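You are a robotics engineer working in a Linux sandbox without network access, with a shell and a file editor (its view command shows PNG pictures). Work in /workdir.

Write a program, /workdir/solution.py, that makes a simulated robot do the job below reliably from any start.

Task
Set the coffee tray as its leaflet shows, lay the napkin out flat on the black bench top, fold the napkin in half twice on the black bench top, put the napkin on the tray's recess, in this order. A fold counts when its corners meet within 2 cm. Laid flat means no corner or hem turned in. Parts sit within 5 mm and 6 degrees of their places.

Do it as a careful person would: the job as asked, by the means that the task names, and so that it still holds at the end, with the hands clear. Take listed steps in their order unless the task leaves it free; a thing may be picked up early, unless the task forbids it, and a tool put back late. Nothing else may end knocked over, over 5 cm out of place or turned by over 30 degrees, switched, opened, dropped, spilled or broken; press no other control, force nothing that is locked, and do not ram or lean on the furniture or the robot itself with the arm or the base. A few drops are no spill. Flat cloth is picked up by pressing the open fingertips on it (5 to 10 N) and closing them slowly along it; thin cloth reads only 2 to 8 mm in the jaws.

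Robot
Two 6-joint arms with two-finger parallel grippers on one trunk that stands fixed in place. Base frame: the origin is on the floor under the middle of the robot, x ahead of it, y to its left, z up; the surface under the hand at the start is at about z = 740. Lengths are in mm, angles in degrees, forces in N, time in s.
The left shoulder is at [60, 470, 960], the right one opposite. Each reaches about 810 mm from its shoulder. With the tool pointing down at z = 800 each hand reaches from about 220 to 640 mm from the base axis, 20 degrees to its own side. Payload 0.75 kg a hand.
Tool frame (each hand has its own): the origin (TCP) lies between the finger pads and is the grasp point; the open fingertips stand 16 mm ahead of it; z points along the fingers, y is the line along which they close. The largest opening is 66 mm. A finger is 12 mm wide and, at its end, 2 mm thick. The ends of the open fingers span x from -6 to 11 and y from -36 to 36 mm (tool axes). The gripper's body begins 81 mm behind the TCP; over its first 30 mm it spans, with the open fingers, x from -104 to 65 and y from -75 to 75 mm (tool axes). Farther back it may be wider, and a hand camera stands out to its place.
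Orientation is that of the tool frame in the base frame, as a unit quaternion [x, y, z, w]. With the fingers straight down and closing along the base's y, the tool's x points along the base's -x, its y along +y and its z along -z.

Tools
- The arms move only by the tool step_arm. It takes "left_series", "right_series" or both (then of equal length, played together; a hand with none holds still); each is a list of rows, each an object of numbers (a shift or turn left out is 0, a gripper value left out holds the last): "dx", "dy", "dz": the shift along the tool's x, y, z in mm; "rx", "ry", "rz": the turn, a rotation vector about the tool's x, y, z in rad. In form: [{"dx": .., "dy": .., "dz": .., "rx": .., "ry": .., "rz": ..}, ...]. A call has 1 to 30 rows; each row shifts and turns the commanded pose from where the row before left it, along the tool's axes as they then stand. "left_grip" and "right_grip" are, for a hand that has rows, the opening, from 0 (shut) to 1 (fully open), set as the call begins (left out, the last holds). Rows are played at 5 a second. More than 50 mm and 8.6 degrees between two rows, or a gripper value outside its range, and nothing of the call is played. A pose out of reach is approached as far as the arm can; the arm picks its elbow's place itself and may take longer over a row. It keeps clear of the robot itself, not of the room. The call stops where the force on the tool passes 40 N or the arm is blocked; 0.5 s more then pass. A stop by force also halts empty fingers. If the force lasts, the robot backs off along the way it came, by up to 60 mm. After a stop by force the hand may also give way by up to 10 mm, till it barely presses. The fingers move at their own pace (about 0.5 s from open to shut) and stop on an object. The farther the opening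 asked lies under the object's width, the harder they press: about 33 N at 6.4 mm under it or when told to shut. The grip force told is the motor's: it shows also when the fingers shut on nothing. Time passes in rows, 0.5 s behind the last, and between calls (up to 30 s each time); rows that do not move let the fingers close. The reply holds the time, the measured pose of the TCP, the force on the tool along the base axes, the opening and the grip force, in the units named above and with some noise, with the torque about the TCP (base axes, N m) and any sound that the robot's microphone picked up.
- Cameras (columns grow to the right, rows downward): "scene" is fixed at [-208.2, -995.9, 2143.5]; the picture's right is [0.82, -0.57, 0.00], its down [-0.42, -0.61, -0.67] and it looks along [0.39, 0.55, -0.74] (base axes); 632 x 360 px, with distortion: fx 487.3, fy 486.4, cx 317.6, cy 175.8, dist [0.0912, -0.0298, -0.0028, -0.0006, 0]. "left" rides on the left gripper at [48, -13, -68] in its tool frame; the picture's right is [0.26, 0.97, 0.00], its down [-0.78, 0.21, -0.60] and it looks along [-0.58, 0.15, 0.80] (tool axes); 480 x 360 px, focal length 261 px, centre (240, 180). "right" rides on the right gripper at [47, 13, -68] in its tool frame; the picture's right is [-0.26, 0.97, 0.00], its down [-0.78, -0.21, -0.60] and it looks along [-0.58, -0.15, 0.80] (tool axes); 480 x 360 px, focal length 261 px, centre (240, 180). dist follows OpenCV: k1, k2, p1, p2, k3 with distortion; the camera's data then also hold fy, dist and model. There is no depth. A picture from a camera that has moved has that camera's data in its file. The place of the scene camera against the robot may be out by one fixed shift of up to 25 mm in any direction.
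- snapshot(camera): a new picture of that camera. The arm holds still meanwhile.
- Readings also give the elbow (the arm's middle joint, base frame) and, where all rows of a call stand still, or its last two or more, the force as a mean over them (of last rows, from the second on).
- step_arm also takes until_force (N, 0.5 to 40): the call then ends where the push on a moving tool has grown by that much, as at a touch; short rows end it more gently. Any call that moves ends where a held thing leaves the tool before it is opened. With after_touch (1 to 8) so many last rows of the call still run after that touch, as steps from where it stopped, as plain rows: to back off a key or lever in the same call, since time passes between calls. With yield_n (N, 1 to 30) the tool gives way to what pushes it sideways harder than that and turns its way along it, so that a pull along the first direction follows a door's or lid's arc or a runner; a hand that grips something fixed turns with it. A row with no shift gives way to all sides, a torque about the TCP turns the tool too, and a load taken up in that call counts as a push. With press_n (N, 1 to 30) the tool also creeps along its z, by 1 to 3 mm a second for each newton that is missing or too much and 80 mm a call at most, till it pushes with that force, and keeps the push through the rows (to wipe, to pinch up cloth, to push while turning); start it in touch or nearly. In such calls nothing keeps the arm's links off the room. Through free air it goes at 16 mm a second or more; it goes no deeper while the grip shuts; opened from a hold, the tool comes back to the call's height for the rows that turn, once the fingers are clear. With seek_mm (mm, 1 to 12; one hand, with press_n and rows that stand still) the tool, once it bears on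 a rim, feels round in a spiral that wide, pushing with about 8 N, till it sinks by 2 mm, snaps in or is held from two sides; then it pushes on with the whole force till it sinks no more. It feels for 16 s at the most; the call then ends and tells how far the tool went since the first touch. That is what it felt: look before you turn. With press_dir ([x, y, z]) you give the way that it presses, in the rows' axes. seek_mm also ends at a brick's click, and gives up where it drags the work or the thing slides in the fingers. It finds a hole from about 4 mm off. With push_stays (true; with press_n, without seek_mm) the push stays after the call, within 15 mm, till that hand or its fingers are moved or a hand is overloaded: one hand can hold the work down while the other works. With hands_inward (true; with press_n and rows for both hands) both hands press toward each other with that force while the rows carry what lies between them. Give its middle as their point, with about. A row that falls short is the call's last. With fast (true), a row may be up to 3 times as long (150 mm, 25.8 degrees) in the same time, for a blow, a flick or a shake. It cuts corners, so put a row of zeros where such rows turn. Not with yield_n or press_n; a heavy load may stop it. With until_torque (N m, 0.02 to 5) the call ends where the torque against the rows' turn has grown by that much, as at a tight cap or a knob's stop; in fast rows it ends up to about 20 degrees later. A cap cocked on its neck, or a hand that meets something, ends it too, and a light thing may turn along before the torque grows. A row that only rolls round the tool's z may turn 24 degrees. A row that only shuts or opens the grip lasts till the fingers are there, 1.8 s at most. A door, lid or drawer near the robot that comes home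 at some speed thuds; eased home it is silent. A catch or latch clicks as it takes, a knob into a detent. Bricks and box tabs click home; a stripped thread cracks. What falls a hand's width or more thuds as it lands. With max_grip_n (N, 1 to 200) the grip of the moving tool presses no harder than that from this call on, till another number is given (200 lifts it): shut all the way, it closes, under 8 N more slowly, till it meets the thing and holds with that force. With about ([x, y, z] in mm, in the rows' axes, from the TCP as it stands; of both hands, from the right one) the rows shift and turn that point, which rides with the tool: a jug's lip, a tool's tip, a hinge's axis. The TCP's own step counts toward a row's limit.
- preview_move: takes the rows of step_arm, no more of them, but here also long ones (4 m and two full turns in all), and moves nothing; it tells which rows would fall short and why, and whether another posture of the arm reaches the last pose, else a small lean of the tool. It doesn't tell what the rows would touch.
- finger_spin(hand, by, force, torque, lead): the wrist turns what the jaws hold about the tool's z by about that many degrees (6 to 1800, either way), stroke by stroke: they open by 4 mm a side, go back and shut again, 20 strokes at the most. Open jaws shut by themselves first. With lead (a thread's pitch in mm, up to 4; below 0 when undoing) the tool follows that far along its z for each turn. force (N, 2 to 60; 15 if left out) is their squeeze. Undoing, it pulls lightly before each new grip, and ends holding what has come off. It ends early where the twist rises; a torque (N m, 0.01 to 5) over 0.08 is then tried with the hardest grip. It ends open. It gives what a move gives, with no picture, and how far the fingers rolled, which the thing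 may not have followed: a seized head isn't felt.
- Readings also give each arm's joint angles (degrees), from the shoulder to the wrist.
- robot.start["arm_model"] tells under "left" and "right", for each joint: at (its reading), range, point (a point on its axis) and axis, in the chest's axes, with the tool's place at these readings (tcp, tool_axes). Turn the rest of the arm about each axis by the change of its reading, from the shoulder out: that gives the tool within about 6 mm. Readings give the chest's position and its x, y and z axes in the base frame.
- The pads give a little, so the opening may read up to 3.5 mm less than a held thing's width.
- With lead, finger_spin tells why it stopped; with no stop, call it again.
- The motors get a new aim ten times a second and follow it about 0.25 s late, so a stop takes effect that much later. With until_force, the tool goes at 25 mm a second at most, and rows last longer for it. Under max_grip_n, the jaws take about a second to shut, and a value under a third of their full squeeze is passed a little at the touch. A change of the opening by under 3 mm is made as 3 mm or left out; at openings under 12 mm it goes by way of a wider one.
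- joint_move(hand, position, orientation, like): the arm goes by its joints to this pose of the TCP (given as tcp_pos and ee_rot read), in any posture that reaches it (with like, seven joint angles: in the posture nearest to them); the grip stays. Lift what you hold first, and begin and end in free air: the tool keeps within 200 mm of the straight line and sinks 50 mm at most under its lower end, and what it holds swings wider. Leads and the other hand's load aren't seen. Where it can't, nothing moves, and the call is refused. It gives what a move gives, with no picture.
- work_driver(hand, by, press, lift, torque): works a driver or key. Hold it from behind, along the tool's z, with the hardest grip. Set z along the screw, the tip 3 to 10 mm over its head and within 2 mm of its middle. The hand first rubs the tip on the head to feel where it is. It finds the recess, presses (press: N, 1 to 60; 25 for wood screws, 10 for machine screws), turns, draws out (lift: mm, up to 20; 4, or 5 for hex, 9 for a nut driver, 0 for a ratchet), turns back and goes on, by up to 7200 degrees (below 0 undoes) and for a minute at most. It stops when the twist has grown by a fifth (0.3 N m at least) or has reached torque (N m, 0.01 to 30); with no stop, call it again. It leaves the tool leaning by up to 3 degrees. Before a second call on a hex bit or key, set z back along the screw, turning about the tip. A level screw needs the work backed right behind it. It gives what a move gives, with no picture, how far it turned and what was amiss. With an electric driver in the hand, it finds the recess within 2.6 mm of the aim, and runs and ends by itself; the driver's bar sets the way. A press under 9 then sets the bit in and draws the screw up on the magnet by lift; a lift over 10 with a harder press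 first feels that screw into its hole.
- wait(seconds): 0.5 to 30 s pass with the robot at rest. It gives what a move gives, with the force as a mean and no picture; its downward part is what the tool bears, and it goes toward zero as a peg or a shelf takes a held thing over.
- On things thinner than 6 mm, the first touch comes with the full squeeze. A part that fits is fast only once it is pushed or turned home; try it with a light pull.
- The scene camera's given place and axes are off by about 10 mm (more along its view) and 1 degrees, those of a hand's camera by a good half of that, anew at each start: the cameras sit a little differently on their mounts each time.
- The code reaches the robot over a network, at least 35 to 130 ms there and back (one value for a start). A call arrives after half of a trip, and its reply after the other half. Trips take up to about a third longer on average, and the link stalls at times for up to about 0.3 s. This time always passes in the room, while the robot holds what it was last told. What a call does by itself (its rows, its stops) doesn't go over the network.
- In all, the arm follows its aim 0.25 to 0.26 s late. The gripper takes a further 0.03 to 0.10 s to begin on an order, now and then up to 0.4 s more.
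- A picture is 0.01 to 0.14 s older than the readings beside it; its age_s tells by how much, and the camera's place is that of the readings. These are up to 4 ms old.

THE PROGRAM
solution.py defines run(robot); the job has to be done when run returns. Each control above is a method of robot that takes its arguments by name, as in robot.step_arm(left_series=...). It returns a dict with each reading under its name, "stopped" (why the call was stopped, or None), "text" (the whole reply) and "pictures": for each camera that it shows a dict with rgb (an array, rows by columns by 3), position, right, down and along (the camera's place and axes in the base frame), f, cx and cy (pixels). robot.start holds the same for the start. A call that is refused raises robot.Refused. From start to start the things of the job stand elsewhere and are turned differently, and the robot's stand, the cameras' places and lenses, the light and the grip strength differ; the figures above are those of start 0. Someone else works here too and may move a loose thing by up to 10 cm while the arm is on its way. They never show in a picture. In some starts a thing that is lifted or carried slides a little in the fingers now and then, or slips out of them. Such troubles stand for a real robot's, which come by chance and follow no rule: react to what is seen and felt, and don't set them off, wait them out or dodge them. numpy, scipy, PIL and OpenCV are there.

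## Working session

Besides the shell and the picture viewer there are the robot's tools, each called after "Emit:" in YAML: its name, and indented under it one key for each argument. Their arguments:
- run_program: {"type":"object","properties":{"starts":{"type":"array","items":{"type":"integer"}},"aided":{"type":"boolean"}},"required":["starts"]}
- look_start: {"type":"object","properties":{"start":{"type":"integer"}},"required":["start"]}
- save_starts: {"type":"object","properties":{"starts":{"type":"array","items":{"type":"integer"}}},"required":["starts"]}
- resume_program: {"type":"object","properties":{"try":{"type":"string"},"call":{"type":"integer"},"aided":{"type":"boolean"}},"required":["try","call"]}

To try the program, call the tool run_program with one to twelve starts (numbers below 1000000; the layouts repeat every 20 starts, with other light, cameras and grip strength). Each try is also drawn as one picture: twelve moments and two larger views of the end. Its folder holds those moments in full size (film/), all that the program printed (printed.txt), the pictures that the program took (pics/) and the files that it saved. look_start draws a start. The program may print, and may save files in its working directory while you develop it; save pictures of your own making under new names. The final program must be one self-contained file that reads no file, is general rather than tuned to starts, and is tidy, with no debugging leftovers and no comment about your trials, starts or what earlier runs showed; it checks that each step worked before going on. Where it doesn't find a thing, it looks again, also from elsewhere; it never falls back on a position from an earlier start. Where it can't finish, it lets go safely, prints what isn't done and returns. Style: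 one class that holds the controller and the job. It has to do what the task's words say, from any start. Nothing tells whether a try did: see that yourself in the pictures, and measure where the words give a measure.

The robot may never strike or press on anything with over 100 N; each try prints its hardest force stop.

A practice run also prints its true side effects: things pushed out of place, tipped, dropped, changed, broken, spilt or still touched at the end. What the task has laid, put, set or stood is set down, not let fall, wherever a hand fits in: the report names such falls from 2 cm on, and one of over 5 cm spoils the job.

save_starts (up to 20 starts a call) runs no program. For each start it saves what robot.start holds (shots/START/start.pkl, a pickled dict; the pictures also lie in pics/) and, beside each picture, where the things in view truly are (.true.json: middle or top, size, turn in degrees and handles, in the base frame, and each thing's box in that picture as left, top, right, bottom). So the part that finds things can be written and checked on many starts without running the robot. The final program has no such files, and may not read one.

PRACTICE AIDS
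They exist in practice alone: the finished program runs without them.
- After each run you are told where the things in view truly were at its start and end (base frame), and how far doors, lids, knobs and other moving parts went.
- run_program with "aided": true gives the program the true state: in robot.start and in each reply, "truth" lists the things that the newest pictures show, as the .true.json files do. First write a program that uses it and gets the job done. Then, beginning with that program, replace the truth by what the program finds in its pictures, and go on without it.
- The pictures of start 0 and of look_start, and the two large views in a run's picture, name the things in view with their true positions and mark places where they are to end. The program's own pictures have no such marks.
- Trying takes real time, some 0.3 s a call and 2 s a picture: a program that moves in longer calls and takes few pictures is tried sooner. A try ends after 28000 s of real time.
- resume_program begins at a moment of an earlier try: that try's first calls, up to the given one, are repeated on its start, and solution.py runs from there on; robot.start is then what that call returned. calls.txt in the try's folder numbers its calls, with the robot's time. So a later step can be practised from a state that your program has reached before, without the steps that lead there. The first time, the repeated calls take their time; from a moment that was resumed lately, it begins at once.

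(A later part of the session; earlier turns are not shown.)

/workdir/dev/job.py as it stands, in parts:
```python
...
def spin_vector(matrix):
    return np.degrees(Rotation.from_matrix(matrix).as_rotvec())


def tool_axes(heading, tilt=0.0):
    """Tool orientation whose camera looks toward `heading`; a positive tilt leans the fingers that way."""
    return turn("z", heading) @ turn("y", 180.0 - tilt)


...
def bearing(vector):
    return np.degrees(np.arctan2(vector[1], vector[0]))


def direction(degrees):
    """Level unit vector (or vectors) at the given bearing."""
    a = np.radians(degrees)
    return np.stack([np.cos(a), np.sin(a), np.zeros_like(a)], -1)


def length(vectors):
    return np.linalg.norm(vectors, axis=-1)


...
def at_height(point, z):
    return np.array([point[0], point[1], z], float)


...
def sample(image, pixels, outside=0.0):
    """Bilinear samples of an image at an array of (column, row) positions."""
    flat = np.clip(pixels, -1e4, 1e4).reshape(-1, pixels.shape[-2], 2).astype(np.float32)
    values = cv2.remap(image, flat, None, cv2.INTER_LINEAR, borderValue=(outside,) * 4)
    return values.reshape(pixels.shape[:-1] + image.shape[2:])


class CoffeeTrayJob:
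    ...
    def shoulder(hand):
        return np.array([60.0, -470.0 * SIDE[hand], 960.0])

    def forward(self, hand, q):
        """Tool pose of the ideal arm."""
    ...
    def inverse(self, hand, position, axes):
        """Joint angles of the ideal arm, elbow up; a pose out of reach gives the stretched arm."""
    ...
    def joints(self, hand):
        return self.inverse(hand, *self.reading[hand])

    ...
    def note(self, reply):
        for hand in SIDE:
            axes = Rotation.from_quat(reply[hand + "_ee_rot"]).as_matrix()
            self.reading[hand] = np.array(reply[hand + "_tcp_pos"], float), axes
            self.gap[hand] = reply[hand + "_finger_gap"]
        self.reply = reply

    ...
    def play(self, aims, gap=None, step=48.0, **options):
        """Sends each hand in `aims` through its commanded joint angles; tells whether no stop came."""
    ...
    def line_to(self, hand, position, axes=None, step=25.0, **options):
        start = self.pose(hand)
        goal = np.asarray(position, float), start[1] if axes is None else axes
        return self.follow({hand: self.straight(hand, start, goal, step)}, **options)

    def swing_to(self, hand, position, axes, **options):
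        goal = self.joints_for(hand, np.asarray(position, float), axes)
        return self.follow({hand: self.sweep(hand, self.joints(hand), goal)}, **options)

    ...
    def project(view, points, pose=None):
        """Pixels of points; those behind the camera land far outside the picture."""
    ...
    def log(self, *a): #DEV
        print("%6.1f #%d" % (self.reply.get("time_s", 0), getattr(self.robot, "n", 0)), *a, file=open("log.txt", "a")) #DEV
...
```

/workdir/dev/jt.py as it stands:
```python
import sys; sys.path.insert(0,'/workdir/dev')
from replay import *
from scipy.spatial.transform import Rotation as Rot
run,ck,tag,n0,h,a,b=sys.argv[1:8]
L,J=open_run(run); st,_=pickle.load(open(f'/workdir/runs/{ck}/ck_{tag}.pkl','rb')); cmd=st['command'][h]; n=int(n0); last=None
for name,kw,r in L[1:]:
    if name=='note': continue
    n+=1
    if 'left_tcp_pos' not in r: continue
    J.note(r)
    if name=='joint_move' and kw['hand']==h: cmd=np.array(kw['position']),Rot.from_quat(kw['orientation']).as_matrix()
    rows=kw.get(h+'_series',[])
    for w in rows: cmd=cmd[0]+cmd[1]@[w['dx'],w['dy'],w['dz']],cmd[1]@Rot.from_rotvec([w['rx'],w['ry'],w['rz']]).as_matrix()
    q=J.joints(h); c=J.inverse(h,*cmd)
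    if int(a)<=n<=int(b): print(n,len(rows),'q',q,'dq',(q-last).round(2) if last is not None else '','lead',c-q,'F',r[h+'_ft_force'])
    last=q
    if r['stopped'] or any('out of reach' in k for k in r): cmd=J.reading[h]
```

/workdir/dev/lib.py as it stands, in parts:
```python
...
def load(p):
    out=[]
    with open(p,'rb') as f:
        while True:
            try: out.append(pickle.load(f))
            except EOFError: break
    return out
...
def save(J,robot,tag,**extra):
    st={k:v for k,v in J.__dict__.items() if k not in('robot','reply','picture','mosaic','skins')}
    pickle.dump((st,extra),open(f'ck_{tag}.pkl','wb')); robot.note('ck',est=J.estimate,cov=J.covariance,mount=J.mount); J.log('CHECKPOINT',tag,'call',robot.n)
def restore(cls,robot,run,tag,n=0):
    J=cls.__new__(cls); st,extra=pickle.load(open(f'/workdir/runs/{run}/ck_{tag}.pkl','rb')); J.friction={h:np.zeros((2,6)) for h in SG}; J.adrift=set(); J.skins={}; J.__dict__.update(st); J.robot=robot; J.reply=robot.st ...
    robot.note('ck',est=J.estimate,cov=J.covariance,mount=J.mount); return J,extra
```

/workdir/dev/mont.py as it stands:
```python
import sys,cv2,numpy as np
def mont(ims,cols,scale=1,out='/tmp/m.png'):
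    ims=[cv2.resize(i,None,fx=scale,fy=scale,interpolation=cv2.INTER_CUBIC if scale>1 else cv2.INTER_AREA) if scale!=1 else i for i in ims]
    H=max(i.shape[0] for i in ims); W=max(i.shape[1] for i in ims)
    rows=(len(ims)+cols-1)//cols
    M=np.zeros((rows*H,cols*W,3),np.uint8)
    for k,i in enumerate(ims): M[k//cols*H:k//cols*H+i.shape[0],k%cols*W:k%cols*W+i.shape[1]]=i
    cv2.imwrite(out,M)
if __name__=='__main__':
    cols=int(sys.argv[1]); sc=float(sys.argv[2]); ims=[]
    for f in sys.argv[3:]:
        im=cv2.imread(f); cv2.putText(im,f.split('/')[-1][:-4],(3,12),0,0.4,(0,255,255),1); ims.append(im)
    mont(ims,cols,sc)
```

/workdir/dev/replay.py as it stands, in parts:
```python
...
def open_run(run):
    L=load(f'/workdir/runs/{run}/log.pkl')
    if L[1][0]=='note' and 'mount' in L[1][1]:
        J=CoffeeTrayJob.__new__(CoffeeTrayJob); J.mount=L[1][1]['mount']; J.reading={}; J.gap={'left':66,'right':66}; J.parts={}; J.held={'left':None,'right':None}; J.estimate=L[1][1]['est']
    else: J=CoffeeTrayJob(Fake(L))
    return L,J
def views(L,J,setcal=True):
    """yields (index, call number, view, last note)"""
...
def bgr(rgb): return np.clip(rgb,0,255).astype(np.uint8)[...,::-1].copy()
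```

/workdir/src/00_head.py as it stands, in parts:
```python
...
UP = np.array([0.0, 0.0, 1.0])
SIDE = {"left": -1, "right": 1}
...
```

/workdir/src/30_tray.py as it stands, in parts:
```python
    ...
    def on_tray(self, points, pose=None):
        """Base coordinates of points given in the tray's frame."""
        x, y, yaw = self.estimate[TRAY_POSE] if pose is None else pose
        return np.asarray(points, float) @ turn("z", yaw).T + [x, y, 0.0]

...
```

```bash
cd /workdir; sed -i "s/if int(a)<=n<=int(b): print.*/if int(a)<=n<=int(b): print(n,r['time_s'],len(rows),'q',q[1:5],'rep',r[h+'_joint angles'][1:6],'cmd',c[1:5],'F',r[h+'_ft_force'])/" dev/jt.py; python3 dev/jt.py 028_start2 027_start2 survey 33 right 102 115| sed 's/  */ /g'; python3 dev/jt.py 028_start2 027_start2 survey 33 right 36 46| sed 's/  */ /g'
cat > /tmp/t.py <<'E'
import sys; sys.path.insert(0,'/workdir/dev')
from replay import *
ims=[]
for run in('027_start2','027_start13'):
    L,J=open_run(run)
    V=[v for i,n,v,note in views(L,J) if v.camera=='right' and 21<n<34]
    ims+=[bgr(v.raw)[::-1,::-1].copy() for v in V[:4]]
mont(ims,4,0.8)
E
python3 /tmp/t.py
```

```text
102 139.2 3 q [58.1 29.77 1.66 74.85] rep [58.3, 0.0, 29.6, 1.7, 74.9] cmd [59.18 25.54 1.61 75.97] F [-15.1, -2.4, -0.9]
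103 140.8 5 q [63.75 40.65 1.79 58.78] rep [63.9, 0.0, 40.4, 1.7, 58.9] cmd [63.76 39.4 1.84 59.1 ] F [-3.2, -0.9, 2.6]
104 141.5 1 q [64.03 39.05 1.87 59.65] rep [64.2, 0.0, 38.8, 1.8, 59.8] cmd [63.51 38.26 1.83 59.55] F [-17.5, -2.6, 2.7]
105 142.3 1 q [64.08 39.31 1.71 59.34] rep [64.3, 0.0, 38.9, 1.9, 59.6] cmd [61.76 38.98 1.83 59.13] F [20.8, 3.9, -4.0]
106 143.1 1 q [63.61 39.57 1.84 59.3 ] rep [63.7, 0.0, 39.4, 1.9, 59.3] cmd [61.24 39.28 1.81 59. ] F [19.3, 4.0, -3.5]
107 143.9 1 q [63.52 39.96 1.75 59.25] rep [63.7, 0.0, 39.8, 1.9, 59.3] cmd [63.26 39.16 1.81 59.1 ] F [-12.8, -2.7, 1.9]
108 145.2 2 q [65.6 38.88 1.87 57.88] rep [65.8, 0.0, 38.6, 1.9, 58.0] cmd [64.89 38.12 1.84 58.02] F [7.0, 1.3, 1.1]
109 146.0 1 q [65.68 38.6 1.77 58.57] rep [65.8, 0.0, 38.6, 1.9, 58.5] cmd [62.89 39.06 1.84 58.34] F [16.5, 3.1, -5.4]
110 146.8 1 q [64.73 39.2 1.87 58.56] rep [65.0, 0.0, 38.7, 1.9, 58.8] cmd [61.89 40. 1.83 57.79] F [20.1, 3.6, -5.1]
111 147.7 1 q [65.36 39.6 1.82 58.22] rep [65.6, 0.0, 39.3, 1.8, 58.4] cmd [64.39 40.01 1.83 57.79] F [-15.1, -2.6, 1.4]
112 148.4 1 q [65.86 38.85 1.83 58.61] rep [65.9, 0.0, 38.8, 1.8, 58.6] cmd [62.89 39.75 1.83 57.79] F [16.3, 3.6, -4.9]
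113 150.4 1 q [65.54 39.28 1.8 58.13] rep [65.7, 0.0, 39.2, 1.8, 58.2] cmd [62.89 39.75 1.83 57.79] F [20.3, 3.8, -0.1]
114 151.3 1 q [65.39 39.6 1.81 57.97] rep [65.5, 0.0, 39.5, 1.8, 58.0] cmd [62.89 39.75 1.83 57.79] F [16.3, 3.3, -0.1]
115 153.6 6 q [59.01 26.28 1.72 77.42] rep [59.3, 0.0, 25.7, 1.8, 77.7] cmd [60.11 21.96 1.73 79.33] F [-16.0, -2.7, -2.1]
36 53.7 3 q [59.96 43.83 5.18 43.15] rep [60.2, 0.0, 43.5, 5.1, 43.3] cmd [59.75 43.46 4.78 42.89] F [0.4, -0.3, 2.2]
37 54.5 1 q [60.18 43.6 4.65 42.73] rep [60.4, 0.0, 43.2, 4.6, 43.0] cmd [59.83 42.35 4.19 42.94] F [-6.3, -2.7, 2.5]
38 55.2 1 q [60.13 43.06 4.46 43.2 ] rep [60.4, 0.0, 42.7, 4.5, 43.4] cmd [58.19 41.95 4.26 43.41] F [3.0, 2.1, -3.2]
39 56.0 1 q [60.3 42.88 5.1 43.52] rep [60.4, 0.0, 42.9, 5.0, 43.4] cmd [57.96 43.06 4.66 43.36] F [15.9, 4.7, -2.9]
40 57.1 2 q [61.23 44.51 4.42 41.5 ] rep [61.4, 0.0, 44.2, 4.4, 41.7] cmd [60.79 43.63 4.27 41.56] F [-12.5, -4.2, 2.2]
41 57.8 1 q [61.37 44.1 4.68 41.75] rep [61.5, 0.0, 43.9, 4.7, 41.8] cmd [59.2 42.69 4.73 42.04] F [6.8, 2.9, -4.5]
42 58.6 1 q [60.94 43.68 4.46 42. ] rep [61.2, 0.0, 43.3, 4.5, 42.2] cmd [58.75 42.13 4.7 42.18] F [3.1, 1.2, -5.3]
43 59.3 1 q [60.82 43.8 4.69 41.25] rep [61.1, 0.0, 43.3, 4.7, 41.6] cmd [60.39 41.98 4.9 41.76] F [1.6, 0.7, 1.1]
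44 60.1 1 q [60.94 43.4 5.12 41.89] rep [61.2, 0.0, 43.1, 5.0, 42.0] cmd [60.78 41.74 4.84 42.37] F [-16.5, -4.0, 1.7]
45 62.0 1 q [61.14 43.1 5.12 41.99] rep [61.3, 0.0, 42.8, 5.0, 42.2] cmd [60.78 41.74 4.84 42.37] F [-7.5, -1.8, 1.2]
46 62.8 1 q [61.14 43.1 5.12 41.99] rep [61.3, 0.0, 42.8, 5.0, 42.2] cmd [60.78 41.74 4.84 42.37] F [-7.1, -2.0, 1.1]
```

View /tmp/m.png

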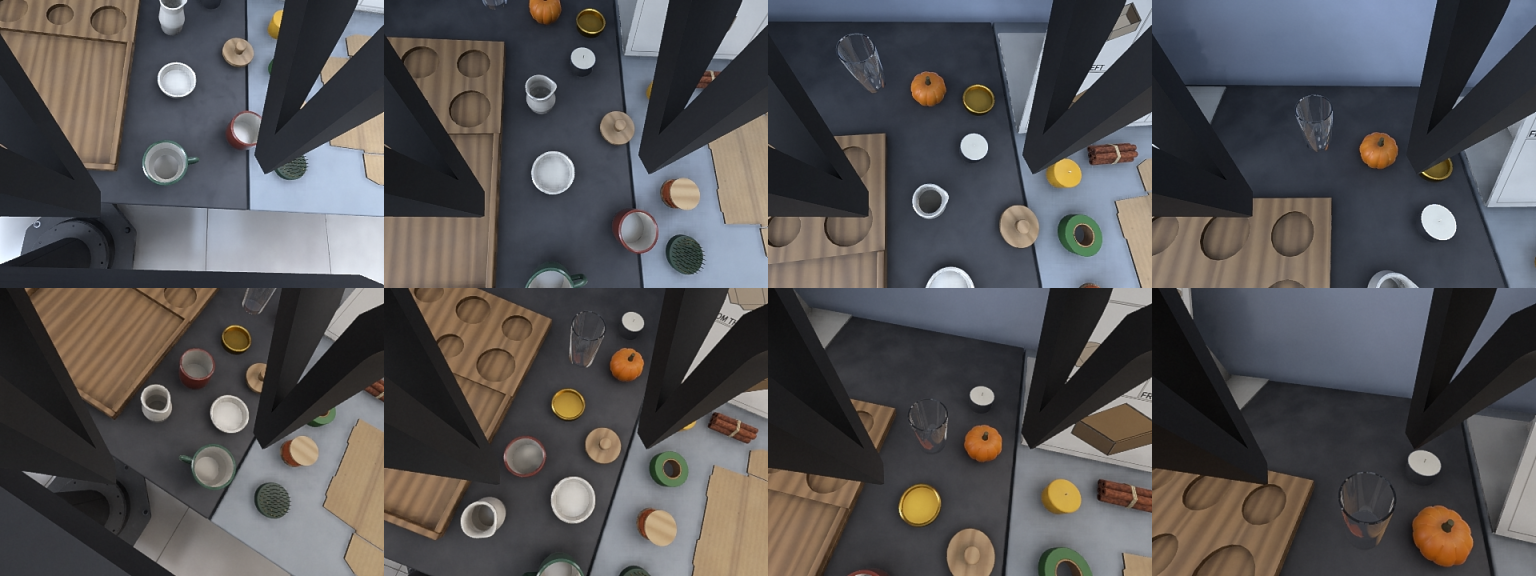

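```bash
cd /workdir; cat > exp/d1.py <<'E'
def run(robot):
    robot=Rec(robot); J,e=restore(CoffeeTrayJob,robot,'027_start2','survey',33); h='right'
    for p,R in(([670,-300,850],tool_axes(15,16)),([480,-250,850],tool_axes(30,0))):
        J.swing_to(h,p,R); J.note(robot.wait(seconds=2)); c=J.inverse(h,*J.command[h]); q0=J.joints(h); c0=c.copy()
        for d in(2.5,.15,.15,.3,-3.0,-.15,-.15,-.3,.5,.5,.5,.5):
            c=c+d*np.array([.5,1,1,1,1,1]); J.play({h:[c]}); Q=[J.joints(h)]
            for w in(.5,.5,1.5):
                J.note(robot.wait(seconds=w)); Q.append(J.joints(h))
            Q=np.array(Q); J.log('%5.2f'%d,'lead',c-Q[-1],'| q2',(Q[:3,1]-Q[-1,1]),'q3',(Q[:3,2]-Q[-1,2]),'q1',Q[:2,0]-Q[-1,0],'q5',Q[:2,4]-Q[-1,4])
E
python3 dev/build.py exp/d1.py
```

```text
(no output)
```

Emit:
resume_program:
  try: "027_start2"
  call: 33

```text
start 2: the program ran to its end; ended at 175 s after 100 calls; force stops 0; side effects: none; picture: runs/029_start2/film.png
truly, at the start (base frame, mm): small water glass middle [723.0, -265.0, 776.0], turned 140.0 degrees; brass candle dish middle [681.0, -425.0, 746.0], turned 75.0 degrees; mini pumpkin middle [696.0, -350.0, 763.0], turned 99.0 degrees; red sugar pot middle [354.0, -461.0, 759.0], turned -77.0 degrees; little cream jug middle [536.0, -343.0, 766.0], turned 96.0 degrees; little saucer middle [430.0, -359.0, 748.0], turned 71.0 degrees; green coffee cup middle [300.0, -361.0, 765.0], turned -79.0 degrees; wooden sugar lid middle [494.0, -455.0, 753.0], turned -147.0 degrees; night light candle middle [602.0, -407.0, 751.0], turned 108.0 degrees; napkin middle [416.0, 140.0, 760.0], its own corners [[466.0, 237.0, 741.0], [413.0, 145.0, 741.0], [336.0, 71.0, 741.0], [308.0, 143.0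, 741.0]], 22% lying open; black bench top top [545.0, -67.0, 740.0], turned 90.0 degrees; tray's recess top [391.0, -172.0, 748.0], turned -90.0 degrees; oak coffee tray middle [460.0, -172.0, 749.0], turned -90.0 degrees; pin frog middle [315.0, -535.0, 750.0], turned -90.0 degrees; raffia spool middle [395.0, -535.0, 754.0], turned -90.0 degrees; stem tape middle [475.0, -535.0, 749.0], turned -90.0 degrees
truly, at the end (base frame, mm): small water glass middle [723.0, -265.0, 776.0], turned 140.0 degrees; brass candle dish middle [681.0, -425.0, 746.0], turned 75.0 degrees; mini pumpkin middle [696.0, -350.0, 763.0], turned 99.0 degrees; red sugar pot middle [354.0, -461.0, 759.0], turned -77.0 degrees; little cream jug middle [536.0, -343.0, 766.0], turned 96.0 degrees; little saucer middle [430.0, -359.0, 748.0], turned 71.0 degrees; green coffee cup middle [300.0, -361.0, 765.0], turned -79.0 degrees; wooden sugar lid middle [494.0, -455.0, 753.0], turned -147.0 degrees; night light candle middle [602.0, -407.0, 751.0], turned 108.0 degrees; napkin middle [416.0, 140.0, 760.0], its own corners [[466.0, 237.0, 741.0], [413.0, 145.0, 741.0], [336.0, 71.0, 741.0], [308.0, 143.0, 741.0]], 22% lying open; tray's recess top [391.0, -172.0, 748.0], turned -90.0 degrees; oak coffee tray middle [460.0, -172.0, 749.0], turned -90.0 degrees; stem tape middle [475.0, -535.0, 749.0], turned -90.0 degrees; votive middle [555.0, -530.0, 753.0], turned -90.0 degrees; raffia spool middle [395.0, -535.0, 754.0], turned -90.0 degrees; pin frog middle [315.0, -535.0, 750.0], turned -90.0 degrees
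```

```bash
cd /workdir; cut -c12-200 runs/029_start2/log.txt | sed 's/  */ /g'
```

```text
 2.50 lead [-0.1 -1.01 0.45 0.22 -0.06 0.24] | q2 [-0.17 -0.05 -0.09] q3 [-0.04 -0.05 0.09] q1 [0.01 0.01] q5 [-0.14 -0.02]
 0.15 lead [-0.01 -0.88 -0.46 0.24 0.38 0.14] | q2 [-0.04 0.05 0.05] q3 [-0.04 -0.2 -0.13] q1 [ 0.01 -0.01] q5 [-0.04 0.15]
 0.15 lead [ 0.05 -0.87 -0.34 -0.06 0.31 0.29] | q2 [-0.14 -0.1 -0.03] q3 [ 0.14 0.07 -0.03] q1 [0. 0.02] q5 [-0.24 -0.08]
 0.30 lead [ 0.13 -1.15 -0.06 0.04 -0.12 0. ] | q2 [-0.05 -0.08 -0.09] q3 [-0.06 0.05 0.12] q1 [-0.02 -0. ] q5 [ 0.11 -0.08]
-3.00 lead [ 0.14 -2.87 0.84 -0.16 -0.87 -0.03] | q2 [ 0.24 0.08 -0.03] q3 [0.05 0. 0.19] q1 [-0.01 0.05] q5 [ 0.19 -0.07]
-0.15 lead [ 0.04 -2.83 0.68 0.11 -0.9 -0.21] | q2 [-0.04 -0.02 0.02] q3 [0.39 0.24 0.1 ] q1 [-0.05 -0.04] q5 [-0.22 -0.11]
-0.15 lead [ 0.04 -2.5 0.03 -0.11 -0.1 0.11] | q2 [ 0.14 0.12 -0.04] q3 [-0.19 -0.18 0.11] q1 [0.03 0.02] q5 [0.17 0.19]
-0.30 lead [-0.03 -2.13 -0.47 -0.3 0.04 -0.13] | q2 [0.22 0.17 0.14] q3 [-0.19 -0.16 -0.17] q1 [ 0.03 -0. ] q5 [0.09 0.12]
 0.50 lead [ 0.09 -1.63 -0.55 0.12 0.32 0.26] | q2 [0.16 0.1 0.07] q3 [-0.28 -0.17 -0.13] q1 [-0.03 -0.02] q5 [0.11 0.06]
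 0.50 lead [ 0.07 -1.17 -0.61 -0.01 0.37 0.08] | q2 [-0.06 0. -0. ] q3 [0.19 0.03 0.02] q1 [-0.02 -0.01] q5 [-0.24 -0.03]
 0.50 lead [ 0.09 -0.72 -0.53 0.09 0.5 0.01] | q2 [-0.12 -0.19 -0.05] q3 [0.03 0.26 0.02] q1 [-0.02 0.01] q5 [-0.14 -0.29]
 0.50 lead [ 0.1 -0.6 -0.16 -0.08 0.09 0.44] | q2 [-0.12 -0.06 -0.1 ] q3 [ 0.06 -0.03 0.09] q1 [-0.03 -0.01] q5 [-0.16 -0.03]
 2.50 lead [-0.24 -0.63 0.08 0.18 0.32 -0.22] | q2 [-0.13 -0.02 0.03] q3 [-0.3 -0.11 -0.15] q1 [-0.03 -0.02] q5 [-0.03 0.02]
 0.15 lead [-0.16 -0.65 0.11 -0.02 0.02 -0.12] | q2 [-0.07 -0.07 -0.08] q3 [-0.01 0.02 0.07] q1 [-0.06 -0.06] q5 [-0.05 -0.09]
 0.15 lead [-0.07 -0.63 0.04 0.12 0.05 0.06] | q2 [-0.07 0.01 -0.01] q3 [-0.08 -0.1 -0.05] q1 [-0.02 -0.03] q5 [0.01 0.07]
 0.30 lead [ 0.09 -0.4 -0.22 -0.05 0.36 0.28] | q2 [-0.05 0. -0.06] q3 [-0.16 -0.17 0. ] q1 [0.03 0.03] q5 [-0.02 0.06]
 -3.00 lead [ 0.02 -1.92 -0.79 0.01 0.05 -0.01] | q2 [0.12 0.03 0.02] q3 [0.2 0.13 0.07] q1 [0.05 0.04] q5 [ 0.26 -0.02]
 -0.15 lead [ 0.05 -1.91 -0.71 -0.02 -0.04 -0.26] | q2 [0.05 0.08 0.07] q3 [ 0.17 0.02 -0.01] q1 [0.06 0.05] q5 [0.03 0.14]
 -0.15 lead [-0.01 -1.94 -0.65 -0.06 -0.08 0.03] | q2 [0.11 0.12 0.05] q3 [0.14 0.05 0.08] q1 [ 0.05 -0. ] q5 [-0. 0.06]
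 -0.30 lead [ 0.02 -1.84 -0.77 -0.12 0.04 -0.21] | q2 [ 0.01 0.03 -0.06] q3 [0.28 0.16 0.24] q1 [-0.02 0.03] q5 [-0.18 -0.05]
 0.50 lead [ 0.04 -1.28 -0.29 0. -0.01 0.01] | q2 [-0.01 0.01 0.02] q3 [0.09 0.04 0.01] q1 [0.01 0.01] q5 [-0.28 -0.06]
 0.50 lead [ 0.18 -0.76 -0.33 0.06 0.29 0.14] | q2 [ 0.02 0.04 -0.03] q3 [-0.19 -0.2 0.01] q1 [-0.04 -0.03] q5 [0.03 0.13]
 0.50 lead [-0.04 -0.49 0.01 0.56 0.15 -0.2 ] | q2 [-0.1 -0.06 -0.06] q3 [-0.09 -0.09 -0. ] q1 [-0.02 -0.02] q5 [-0.07 0.01]
 0.50 lead [ 0.02 -0.38 -0.16 0.14 0.38 -0.14] | q2 [-0.09 0.01 0. ] q3 [-0.24 -0.17 -0.09] q1 [-0.03 -0.05] q5 [0.03 0.03]
```

```bash
cd /workdir; cat > /tmp/t.py <<'E'
import sys; sys.path.insert(0,'/workdir/dev')
from replay import *
from scipy.spatial.transform import Rotation as Rot
from scipy.optimize import least_squares
L,J=open_run('029_start2'); st,_=pickle.load(open(f'/workdir/runs/027_start2/ck_survey.pkl','rb')); h='right'; cmd=st['command'][h]
k=0
for name,kw,r in L[1:]:
    if name=='note' or 'left_tcp_pos' not in r: continue
    rows=kw.get(h+'_series',[])
    for w in rows: cmd=cmd[0]+cmd[1]@[w['dx'],w['dy'],w['dz']],cmd[1]@Rot.from_rotvec([w['rx'],w['ry'],w['rz']]).as_matrix()
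    q=np.delete(r[h+'_joint angles'],2); c=J.inverse(h,*cmd)
    if name=='step_arm': first=q; p0=np.array(r[h+'_tcp_pos'])
    if name=='wait' and kw['seconds']==1.5: print('lead',(c-q).round(2),'creep',(q-first).round(1),(r[h+'_tcp_pos']-p0).round(1)); 
print(r[h+'_ee_rot'],r[h+'_tcp_pos'],r[h+'_joint angles'],r['chest position'])
D=[]
for run in('028_start2','027_start13','024_start0'):
    for name,kw,r in load(f'/workdir/runs/{run}/log.pkl'):
        if 'left_tcp_pos' in r:
            for h in SIDE:
                q=np.delete(r[h+'_joint angles'],2); p,R=J.forward(h,q); R2=Rot.from_quat(r[h+'_ee_rot']).as_matrix()
                out=direction(bearing(p-J.shoulder(h))); e=r[h+'_tcp_pos']-p
                D.append([*e,e@out,e@R[:,2],*spin_vector(R2@R.T),*(np.array(r['chest position'])-[0,0,960])])
D=np.array(D); print(D.mean(0),D.std(0))
E
python3 /tmp/t.py | sed 's/  */ /g'
```

```text
lead [-0.11 -1.15 0.56 0.27 -0.11 0.23] creep [0. 0.1 0.2 0. 0. 0.1] [-1.1 -0.2 -2.1]
lead [-0.04 -1.1 -0.29 0.32 0.34 0.08] creep [ 0. 0.1 0.2 0. -0.1 0. ] [-0.4 -0.2 -0.7]
lead [ 0.04 -0.95 -0.24 -0.03 0.29 0.33] creep [0. 0. 0. 0. 0.2 0. ] [-0.5 -0.4 -0.9]
lead [ 0.09 -1.25 0.06 0.07 -0.11 0.03] creep [ 0.1 0. 0. 0. -0.1 0. ] [-0.1 0.2 -0.8]
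lead [ 0.19 -2.95 0.86 -0.13 -0.81 0.03] creep [ 0. -0.3 0. 0. -0.2 -0.2] [1.3 0.7 3.1]
lead [ 0.11 -2.9 0.71 0.02 -0.86 -0.12] creep [ 0. -0.2 0. 0.2 -0.1 0. ] [0.6 1. 1.7]
lead [ 0.04 -2.65 0.26 -0.13 -0.21 0.13] creep [ 0. -0.2 0.1 0. -0.1 0. ] [ 0.2 -0.3 0.6]
lead [-0.01 -2.35 -0.14 -0.23 -0.11 -0.17] creep [-0.1 -0.2 0.1 0. -0.1 0. ] [ 0.1 -0.3 1.4]
lead [ 0.14 -1.75 -0.34 0.17 0.19 0.33] creep [ 0. -0.1 0.1 0. 0. 0. ] [-0.5 0.2 0.2]
lead [ 0.09 -1.25 -0.44 -0.03 0.29 0.13] creep [ 0. -0.1 -0.1 0. 0.1 0. ] [-0.2 0.2 0.3]
lead [ 0.04 -0.85 -0.44 0.07 0.49 0.03] creep [0.1 0. 0.2 0.1 0. 0. ] [-0.7 0.2 -1.2]
lead [ 0.09 -0.75 -0.04 -0.03 0.09 0.43] creep [0. 0.1 0.1 0. 0. 0. ] [-0.7 0.3 -1.1]
lead [-0.23 -0.81 0.26 0.14 0.26 -0.13] creep [0. 0.2 0.2 0.1 0.1 0.3] [-2.1 -0.8 -2.3]
lead [-0.16 -0.76 0.21 -0.11 0.01 -0.08] creep [0. 0.1 0. 0.1 0.1 0. ] [-0.5 0. -0.6]
lead [-0.08 -0.71 0.16 0.04 -0.04 0.07] creep [0. 0.1 0. 0. 0.1 0. ] [-0.5 -0.4 -0.9]
lead [ 0.07 -0.51 -0.04 -0.06 0.26 0.27] creep [0. 0. 0.1 0. 0. 0. ] [-1. -0.6 -1. ]
lead [ 0.07 -2.01 -0.74 0.04 0.06 -0.03] creep [ 0. -0.2 -0.1 -0.1 -0.3 0. ] [2.3 0.7 1.9]
lead [ 0.09 -2.06 -0.59 -0.01 -0.09 -0.08] creep [-0.1 -0.1 -0.2 0. 0. 0. ] [1.2 0.3 1.2]
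lead [ 0.02 -2.01 -0.54 -0.06 -0.14 0.07] creep [ 0. -0.1 -0.2 0. 0. 0. ] [1. 0.3 1.6]
lead [ 0.07 -1.91 -0.74 -0.16 0.06 -0.23] creep [ 0. -0.1 -0.1 0. 0. 0. ] [0.9 0.5 1.4]
lead [ 0.02 -1.41 -0.24 0.04 -0.04 0.07] creep [0. 0. 0. 0.1 0.2 0. ] [-0.6 0.2 0.3]
lead [ 0.17 -0.91 -0.24 0.04 0.26 0.17] creep [0. 0. 0.1 0. 0.1 0. ] [-0.9 -0.4 -0.7]
lead [ 0.02 -0.61 0.06 0.44 0.16 -0.23] creep [0. 0.1 0.2 0. 0. 0.1] [-0.8 -0.5 -1.2]
lead [ 0.07 -0.51 -0.04 0.04 0.26 -0.03] creep [0. 0.1 0.2 0.3 0.1 0. ] [-1.8 0.1 -1.8]
[-0.233, 0.972, 0.019, -0.016] [466.7, -245.0, 840.5] [27.8, 31.3, 0.0, 87.7, 3.0, 62.4, -0.6] [-0.1, 0.0, 959.8]
[-0.2 0.12 0.46 -0.37 -0.53 -0.01 -0.01 0. -0.03 0.03 -0.15] [0.3 0.4 0.38 0.23 0.39 0.07 0.07 0.08 0.11 0.1 0.07]
```

```bash
cd /workdir; cat > exp/d1.py <<'E'
def run(robot):
    robot=Rec(robot); J,e=restore(CoffeeTrayJob,robot,'027_start2','survey',33); h='right'; out=[]
    for p,R in(([650,-300,870],tool_axes(15,16)),([480,-250,870],tool_axes(30,0))):
        J.swing_to(h,p,R); J.note(robot.wait(seconds=2)); c=J.inverse(h,*J.command[h]); D=[]
        for d in[.12]*35+[-.12]*35+[.12]*25:
            c=c+d*np.array([.5,1,1,1,1,1]); J.play({h:[c,c,c]}); D.append(np.r_[c,np.delete(J.reply[h+'_joint angles'],2),J.reply[h+'_tcp_pos']])
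        out.append(np.array(D))
    np.save('d.npy',out)
E
python3 dev/build.py exp/d1.py; cat > dev/plot.py <<'E'
import cv2,numpy as np
def plot(curves,title='',W=250,H=250):
    im=np.full((H,W,3),255,np.uint8); P=np.vstack([np.c_[x,y] for x,y in curves]); lo,hi=P.min(0),P.max(0); sp=np.maximum(hi-lo,1e-6)
    for k,(x,y) in enumerate(curves):
        pts=((np.c_[x,y]-lo)/sp*[W-20,-(H-35)]+[10,H-10]).round().astype(np.int32); col=[(200,0,0),(0,0,220),(0,150,0),(0,150,200),(150,0,150),(0,0,0)][k%6]
        cv2.polylines(im,[pts],False,col,1)
        for p in pts: cv2.circle(im,tuple(map(int,p)),1,col,-1)
    cv2.putText(im,'%s x%.1f..%.1f y%.2f..%.2f'%(title,lo[0],hi[0],lo[1],hi[1]),(2,12),0,0.35,(0,0,0)); return im
E
```

```text
(no output)
```

Emit:
resume_program:
  try: "027_start2"
  call: 33

```text
start 2: the program ran to its end; ended at 277 s after 194 calls; force stops 0; side effects: none; picture: runs/030_start2/film.png
truly, at the start (base frame, mm): small water glass middle [723.0, -265.0, 776.0], turned 140.0 degrees; brass candle dish middle [681.0, -425.0, 746.0], turned 75.0 degrees; mini pumpkin middle [696.0, -350.0, 763.0], turned 99.0 degrees; red sugar pot middle [354.0, -461.0, 759.0], turned -77.0 degrees; little cream jug middle [536.0, -343.0, 766.0], turned 96.0 degrees; little saucer middle [430.0, -359.0, 748.0], turned 71.0 degrees; green coffee cup middle [300.0, -361.0, 765.0], turned -79.0 degrees; wooden sugar lid middle [494.0, -455.0, 753.0], turned -147.0 degrees; night light candle middle [602.0, -407.0, 751.0], turned 108.0 degrees; napkin middle [416.0, 140.0, 760.0], its own corners [[466.0, 237.0, 741.0], [413.0, 145.0, 741.0], [336.0, 71.0, 741.0], [308.0, 143.0, 741.0]], 22% lying open; black bench top top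 [545.0, -67.0, 740.0], turned 90.0 degrees; tray's recess top [391.0, -172.0, 748.0], turned -90.0 degrees; oak coffee tray middle [460.0, -172.0, 749.0], turned -90.0 degrees; pin frog middle [315.0, -535.0, 750.0], turned -90.0 degrees; raffia spool middle [395.0, -535.0, 754.0], turned -90.0 degrees; stem tape middle [475.0, -535.0, 749.0], turned -90.0 degrees
truly, at the end (base frame, mm): small water glass middle [723.0, -265.0, 776.0], turned 140.0 degrees; brass candle dish middle [681.0, -425.0, 746.0], turned 75.0 degrees; mini pumpkin middle [696.0, -350.0, 763.0], turned 99.0 degrees; red sugar pot middle [354.0, -461.0, 759.0], turned -77.0 degrees; little cream jug middle [536.0, -343.0, 766.0], turned 96.0 degrees; little saucer middle [430.0, -359.0, 748.0], turned 71.0 degrees; green coffee cup middle [300.0, -361.0, 765.0], turned -79.0 degrees; wooden sugar lid middle [494.0, -455.0, 753.0], turned -147.0 degrees; night light candle middle [602.0, -407.0, 751.0], turned 108.0 degrees; napkin middle [416.0, 140.0, 760.0], its own corners [[466.0, 237.0, 741.0], [413.0, 145.0, 741.0], [336.0, 71.0, 741.0], [308.0, 143.0, 741.0]], 22% lying open; black bench top top [545.0, -67.0, 740.0], turned 90.0 degrees; tray's recess top [391.0, -172.0, 748.0], turned -90.0 degrees; oak coffee tray middle [460.0, -172.0, 749.0], turned -90.0 degrees; stem tape middle [475.0, -535.0, 749.0], turned -90.0 degrees; raffia spool middle [395.0, -535.0, 754.0], turned -90.0 degrees; votive middle [555.0, -530.0, 753.0], turned -90.0 degrees
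```

```bash
cd /workdir; cat > /tmp/t.py <<'E'
import sys; sys.path.insert(0,'/workdir/dev')
from plot import *; from mont import mont
D=np.load('runs/030_start2/d.npy'); ims=[]
for d in D:
    for j in range(6): ims.append(plot([(d[s,j],d[s,j]-d[s,6+j]) for s in(slice(0,35),slice(34,70),slice(69,95))],'q%d'%(j+1)))
mont(ims,6)
E
python3 /tmp/t.py
```

```text
(no output)
```

View /tmp/m.png

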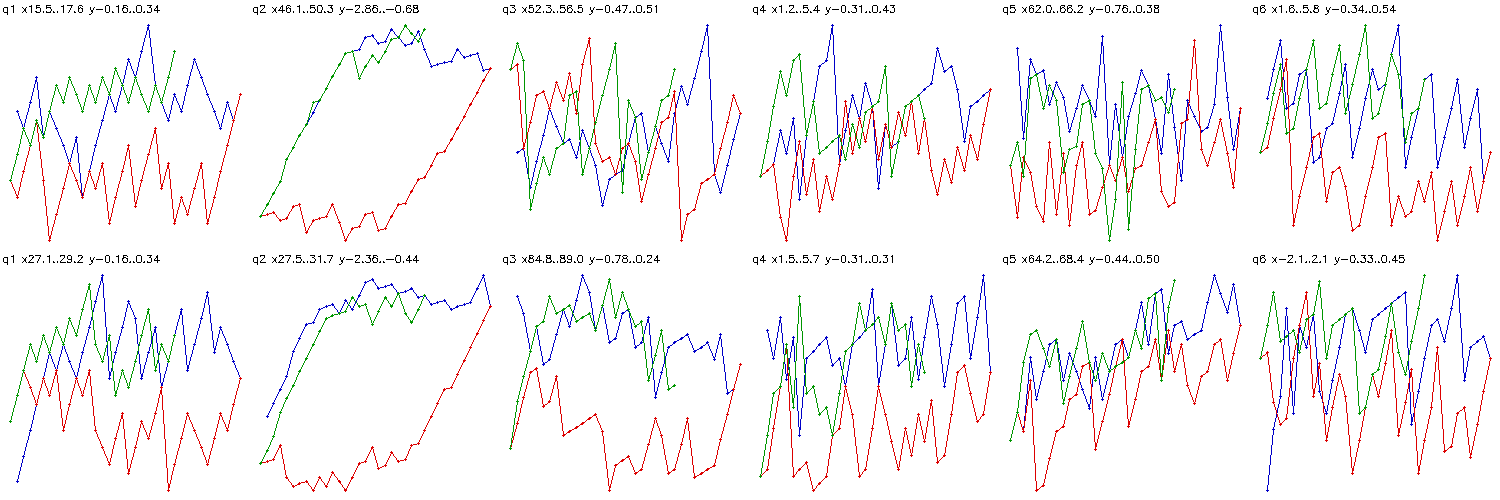

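```bash
cd /workdir; cat > exp/d1.py <<'E'
def run(robot):
    robot=Rec(robot); J,e=restore(CoffeeTrayJob,robot,'027_start2','survey',33); h='right'; out=[]
    J.swing_to(h,[560,-250,900],tool_axes(25,0)); J.line_to(h,[560,-250,880]); J.note(robot.wait(seconds=3))
    def series(tag,fn,n=12):
        P=[np.array(J.reply[h+'_tcp_pos'])]
        for k in range(n):
            J.note(robot.step_arm(right_series=fn(k))); P.append(np.array(J.reply[h+'_tcp_pos']))
        P=np.array(P); t=np.arange(n+1); R=P-np.stack([np.polyval(np.polyfit(t,c,1),t) for c in P.T],1)
        J.log(tag,'sd',R.std(0),'step sd',np.diff(P,axis=0).std(0),'mean step',np.diff(P,axis=0).mean(0))
    z={'dz':0.0}
    series('zero',lambda k:[z,z,z])
    series('tiny',lambda k:[{'dz':0.01},z,z])
    series('0.3',lambda k:[{'dz':0.3},z,z])
    series('1',lambda k:[{'dz':1.0},z,z])
    series('1 no still',lambda k:[{'dz':1.0}])
    series('1 long still',lambda k:[{'dz':1.0}]+[z]*9)
    series('10x.1',lambda k:[{'dz':0.1}]*10)
    series('4',lambda k:[{'dz':4.0},z,z],8)
    p=np.array(J.reply[h+'_tcp_pos']); J.log(p)
E
python3 dev/build.py exp/d1.py
```

```text
(no output)
```

Emit:
resume_program:
  try: "027_start2"
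  call: 33

```text
start 2: the program ran to its end; ended at 189 s after 95 calls; force stops 0; side effects: none; picture: runs/031_start2/film.png
truly, at the start (base frame, mm): small water glass middle [723.0, -265.0, 776.0], turned 140.0 degrees; brass candle dish middle [681.0, -425.0, 746.0], turned 75.0 degrees; mini pumpkin middle [696.0, -350.0, 763.0], turned 99.0 degrees; red sugar pot middle [354.0, -461.0, 759.0], turned -77.0 degrees; little cream jug middle [536.0, -343.0, 766.0], turned 96.0 degrees; little saucer middle [430.0, -359.0, 748.0], turned 71.0 degrees; green coffee cup middle [300.0, -361.0, 765.0], turned -79.0 degrees; wooden sugar lid middle [494.0, -455.0, 753.0], turned -147.0 degrees; night light candle middle [602.0, -407.0, 751.0], turned 108.0 degrees; napkin middle [416.0, 140.0, 760.0], its own corners [[466.0, 237.0, 741.0], [413.0, 145.0, 741.0], [336.0, 71.0, 741.0], [308.0, 143.0, 741.0]], 22% lying open; black bench top top [545.0, -67.0, 740.0], turned 90.0 degrees; tray's recess top [391.0, -172.0, 748.0], turned -90.0 degrees; oak coffee tray middle [460.0, -172.0, 749.0], turned -90.0 degrees; pin frog middle [315.0, -535.0, 750.0], turned -90.0 degrees; raffia spool middle [395.0, -535.0, 754.0], turned -90.0 degrees; stem tape middle [475.0, -535.0, 749.0], turned -90.0 degrees
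truly, at the end (base frame, mm): small water glass middle [723.0, -265.0, 776.0], turned 140.0 degrees; brass candle dish middle [681.0, -425.0, 746.0], turned 75.0 degrees; mini pumpkin middle [696.0, -350.0, 763.0], turned 99.0 degrees; red sugar pot middle [354.0, -461.0, 759.0], turned -77.0 degrees; little cream jug middle [536.0, -343.0, 766.0], turned 96.0 degrees; little saucer middle [430.0, -359.0, 748.0], turned 71.0 degrees; green coffee cup middle [300.0, -361.0, 765.0], turned -79.0 degrees; wooden sugar lid middle [494.0, -455.0, 753.0], turned -147.0 degrees; night light candle middle [602.0, -407.0, 751.0], turned 108.0 degrees; napkin middle [416.0, 140.0, 760.0], its own corners [[466.0, 237.0, 741.0], [413.0, 145.0, 741.0], [336.0, 71.0, 741.0], [308.0, 143.0, 741.0]], 22% lying open; tray's recess top [391.0, -172.0, 748.0], turned -90.0 degrees; oak coffee tray middle [460.0, -172.0, 749.0], turned -90.0 degrees; votive middle [555.0, -530.0, 753.0], turned -90.0 degrees; stem tape middle [475.0, -535.0, 749.0], turned -90.0 degrees; raffia spool middle [395.0, -535.0, 754.0], turned -90.0 degrees; cinnamon bundle middle [580.0, -620.0, 749.0], turned -90.0 degrees
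```

```bash
cd /workdir; cut -c12-200 runs/031_start2/log.txt | sed 's/  */ /g'
```

```text
zero sd [0.18 0.16 0.11] step sd [0.18 0.18 0.14] mean step [-0.05 -0.02 -0.19]
tiny sd [0.04 0.1 0.07] step sd [0.06 0.11 0.08] mean step [-0.03 -0.04 -0.12]
0.3 sd [0.08 0.05 0.06] step sd [0.1 0.06 0.05] mean step [ 0.03 0.03 -0.15]
1 sd [0.38 0.12 0.83] step sd [0.43 0.14 0.63] mean step [ 0.12 0.06 -0.74]
1 no still sd [0.23 0.14 0.37] step sd [0.27 0.13 0.58] mean step [ 0.04 0.01 -0.91]
 1 long still sd [0.28 0.1 0.35] step sd [0.26 0.1 0.44] mean step [-0.06 0.03 -1.12]
 10x.1 sd [0.45 0.21 0.64] step sd [0.39 0.23 0.79] mean step [-0.06 -0.01 -1.03]
 4 sd [0.53 0.25 1.08] step sd [0.63 0.25 1.14] mean step [ 0.05 0.02 -3.85]
 [ 563.6 -248.4 791. ]
```

```bash
cd /workdir
cat > dev/partlib.py <<'E'
from replay import *
LONG=dict(glass='small water glass',dish='brass candle dish',pumpkin='mini pumpkin',pot='red sugar pot',jug='little cream jug',saucer='little saucer',cup='green coffee cup',lid='wooden sugar lid',candle='night light candle')
def survey(run,lo=21,hi=999):
    L,J=open_run(run); st,e=pickle.load(open(f'/workdir/runs/{run}/ck_survey.pkl','rb')); T=e['T']; ty=T['black bench top']['top'][1]-105
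    V=[];seen=False
    for i,n,v,note in views(L,J):
        if note and v.camera=='right': v.note=note; V.append(v)
    feet={n:at_height(J.on_tray(np.array(T[l]['centre'])-[460,ty,0]),740) for n,l in LONG.items() if l in T}
    return J,V,feet,{n:T[l]['yaw'] for n,l in LONG.items() if l in T}
E
cat > /tmp/t.py <<'E'
import sys; sys.path.insert(0,'/workdir/dev')
from partlib import *; from plot import plot
from scipy.optimize import minimize
Z=dict(glass=(72,22.3),dish=(12,23.4),candle=(18,19),pot=(38,23.7),lid=(11,26),jug=(52,17),saucer=(16,28),cup=(50,25.3),pumpkin=(18,25.5))
ring=direction(np.arange(0,360,4.)); ims=[]; R=np.arange(0,36,.25)
data=[survey(r) for r in('027_start2','027_start18','027_start13')]
for n,(z,r) in Z.items():
    curves=[]
    for J,V,feet,yaws in data:
        W=[v for v in V if sample(v.free,J.project(v,feet[n]+z*UP+r*ring)).mean()>.8 and length(v.eye-feet[n])<380]
        for v in W: v.log=np.log(v.rgb+8)
        def polar(v,p,R): return sample(v.log,J.project(v,feet[n]+[p[0],p[1],z+p[2]]+R[:,None,None]*ring))
        def cost(p):
            P=np.mean([polar(v,p,r+np.arange(-3.5,3.6,.5)).mean(1) for v in W],0); return -np.sum(np.diff(P,axis=0)**2)
        o=minimize(cost,[0,0,0],method='Nelder-Mead',options=dict(initial_simplex=np.vstack([np.zeros(3),1.2*np.eye(3)]),xatol=.05))
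        v=min(W,key=lambda v:length(v.eye-feet[n])); P=polar(v,o.x,R); m=np.median(P,1); g=np.abs(np.gradient(P,.25,axis=0)).mean((1,2))
        pk=[float(R[k]) for k in range(1,len(R)-1) if g[k]==g[max(0,k-4):k+5].max() and g[k]>.25*g.max()]
        b=m[-6]-m[-6,1]; k=int((r-(1.5 if n in('candle','lid') else 6 if n=='pumpkin' else 0))/.25); c=m[k]
        print(n,len(W),(o.x+[0,0,z]).round(1),'edges',pk,'a,b,l',np.array([c[0]-c[1],c[1]-c[2],c.mean()]),'bench',np.array([b[0]-b[1],b[1]-b[2],m[-6].mean()]))
        if not curves: curves=[(R,m[:,2]),(R,m[:,0]),(R,m[:,1]),(R,m.min()+g*3)]
    ims.append(plot(curves,n,300,200))
mont(ims,5)
E
python3 /tmp/t.py | sed 's/  */ /g'
```

```text
glass 4 [ 2. 0.3 71.1] edges [21.5, 23.25] a,b,l [-0.14 -0.23 4.27] bench [-0.07 -0.15 4.55]
glass 3 [-0.7 7.8 71.1] edges [4.25, 9.0, 17.5, 20.0, 23.5, 27.5, 34.75] a,b,l [-0.05 -0.1 4.67] bench [-0.02 -0.05 4.4 ]
glass 3 [ 1.5 0.7 72.2] edges [21.25, 23.0] a,b,l [ 0.01 -0.06 3.82] bench [-0. -0.06 4.08]
dish 3 [ 1. -0.8 10.6] edges [22.0, 25.0] a,b,l [0.16 0.57 4.61] bench [-0.09 -0.15 3.9 ]
dish 1 [ 3.9 7.4 16.1] edges [21.5, 25.25] a,b,l [0.21 0.57 4.6 ] bench [-0.01 -0.08 4.12]
dish 2 [ 0.7 -0.4 10.5] edges [20.75, 22.25, 24.75] a,b,l [0.23 0.68 4.6 ] bench [ 0. -0.05 4.27]
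candle 7 [ 0.2 -0.1 23.1] edges [19.25, 31.0] a,b,l [-0.05 -0.03 5.31] bench [-0.09 -0.15 4.18]
candle 4 [ 4.7 6.5 27. ] edges [19.0] a,b,l [0.02 0.02 5.47] bench [ 0. -0.07 4.45]
candle 2 [ 2.7 -0. 22.2] edges [19.25] a,b,l [0.01 0.02 5.19] bench [-0.01 -0.06 3.93]
pot 3 [-2.6 1.5 38.4] edges [21.75, 23.75] a,b,l [ 0.41 -0.02 4.48] bench [-0.05 -0.12 4.43]
pot 6 [ 4.3 6.9 32.9] edges [22.5, 25.0] a,b,l [0.18 0.03 4.88] bench [ 0.02 -0.06 4.38]
pot 2 [-0.4 -0.4 39.2] edges [22.0, 25.0] a,b,l [0.42 0.06 4.43] bench [ 0.02 -0.04 4.2 ]
lid 4 [ 0.5 0. 13. ] edges [25.75] a,b,l [0.09 0.12 5.03] bench [-0.07 -0.12 4.43]
lid 6 [ 4.6 5.8 14.1] edges [7.5, 27.0] a,b,l [0.17 0.2 5.11] bench [ 0.01 -0.06 4.51]
lid 1 [-0.1 -0.3 12.2] edges [26.25] a,b,l [0.15 0.2 4.97] bench [ 0.02 -0.03 4.34]
jug 3 [-0.3 0. 52.6] edges [15.25, 18.25] a,b,l [-0.04 -0.05 5.31] bench [-0.08 -0.14 4.21]
jug 5 [ 2.3 4. 52.8] edges [14.25, 17.75, 22.5] a,b,l [0.03 0.02 5.35] bench [ 0.01 -0.06 4.29]
jug 2 [-0. -0.4 52.7] edges [14.75, 18.5] a,b,l [0.02 0.03 5.32] bench [ 0.01 -0.04 4.35]
saucer 4 [-0.2 0.1 14. ] edges [24.25, 28.0, 31.25] a,b,l [-0.04 -0.05 5.34] bench [-0.07 -0.12 4.38]
saucer 6 [ 3.1 4. 17.9] edges [29.5] a,b,l [0.02 0.01 5.41] bench [ 0.02 -0.05 4.39]
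saucer 2 [ 0. -0.4 17.2] edges [29.25] a,b,l [0.02 0.02 5.27] bench [ 0.01 -0.03 4.25]
cup 2 [-2.3 7.7 46.7] edges [24.75, 27.75] a,b,l [-0.25 0.03 4.64] bench [-0.07 -0.12 4.43]
cup 3 [-0.9 -2.7 52.3] edges [3.0, 6.25, 10.0, 13.0, 17.0, 19.0, 21.75, 23.5, 29.0, 33.5] a,b,l [-0.01 -0.02 4.6 ] bench [ 0.01 -0.04 4.63]
cup 1 [ 1.7 -8.7 53.4] edges [24.0, 27.0] a,b,l [-0.19 0.12 4.53] bench [ 0.01 -0.02 4.35]
pumpkin 4 [ 2.6 0. 24.8] edges [1.25, 25.0] a,b,l [0.44 0.63 4.58] bench [-0.06 -0.15 4.09]
pumpkin 3 [ 1. 8.1 29.9] edges [3.5, 25.0] a,b,l [0.53 0.79 4.59] bench [ 0. -0.09 4.12]
pumpkin 3 [-0.3 0.9 24. ] edges [3.25, 27.25, 32.5, 34.75] a,b,l [0.57 0.81 4.5 ] bench [ 0.02 -0.04 4.03]
```

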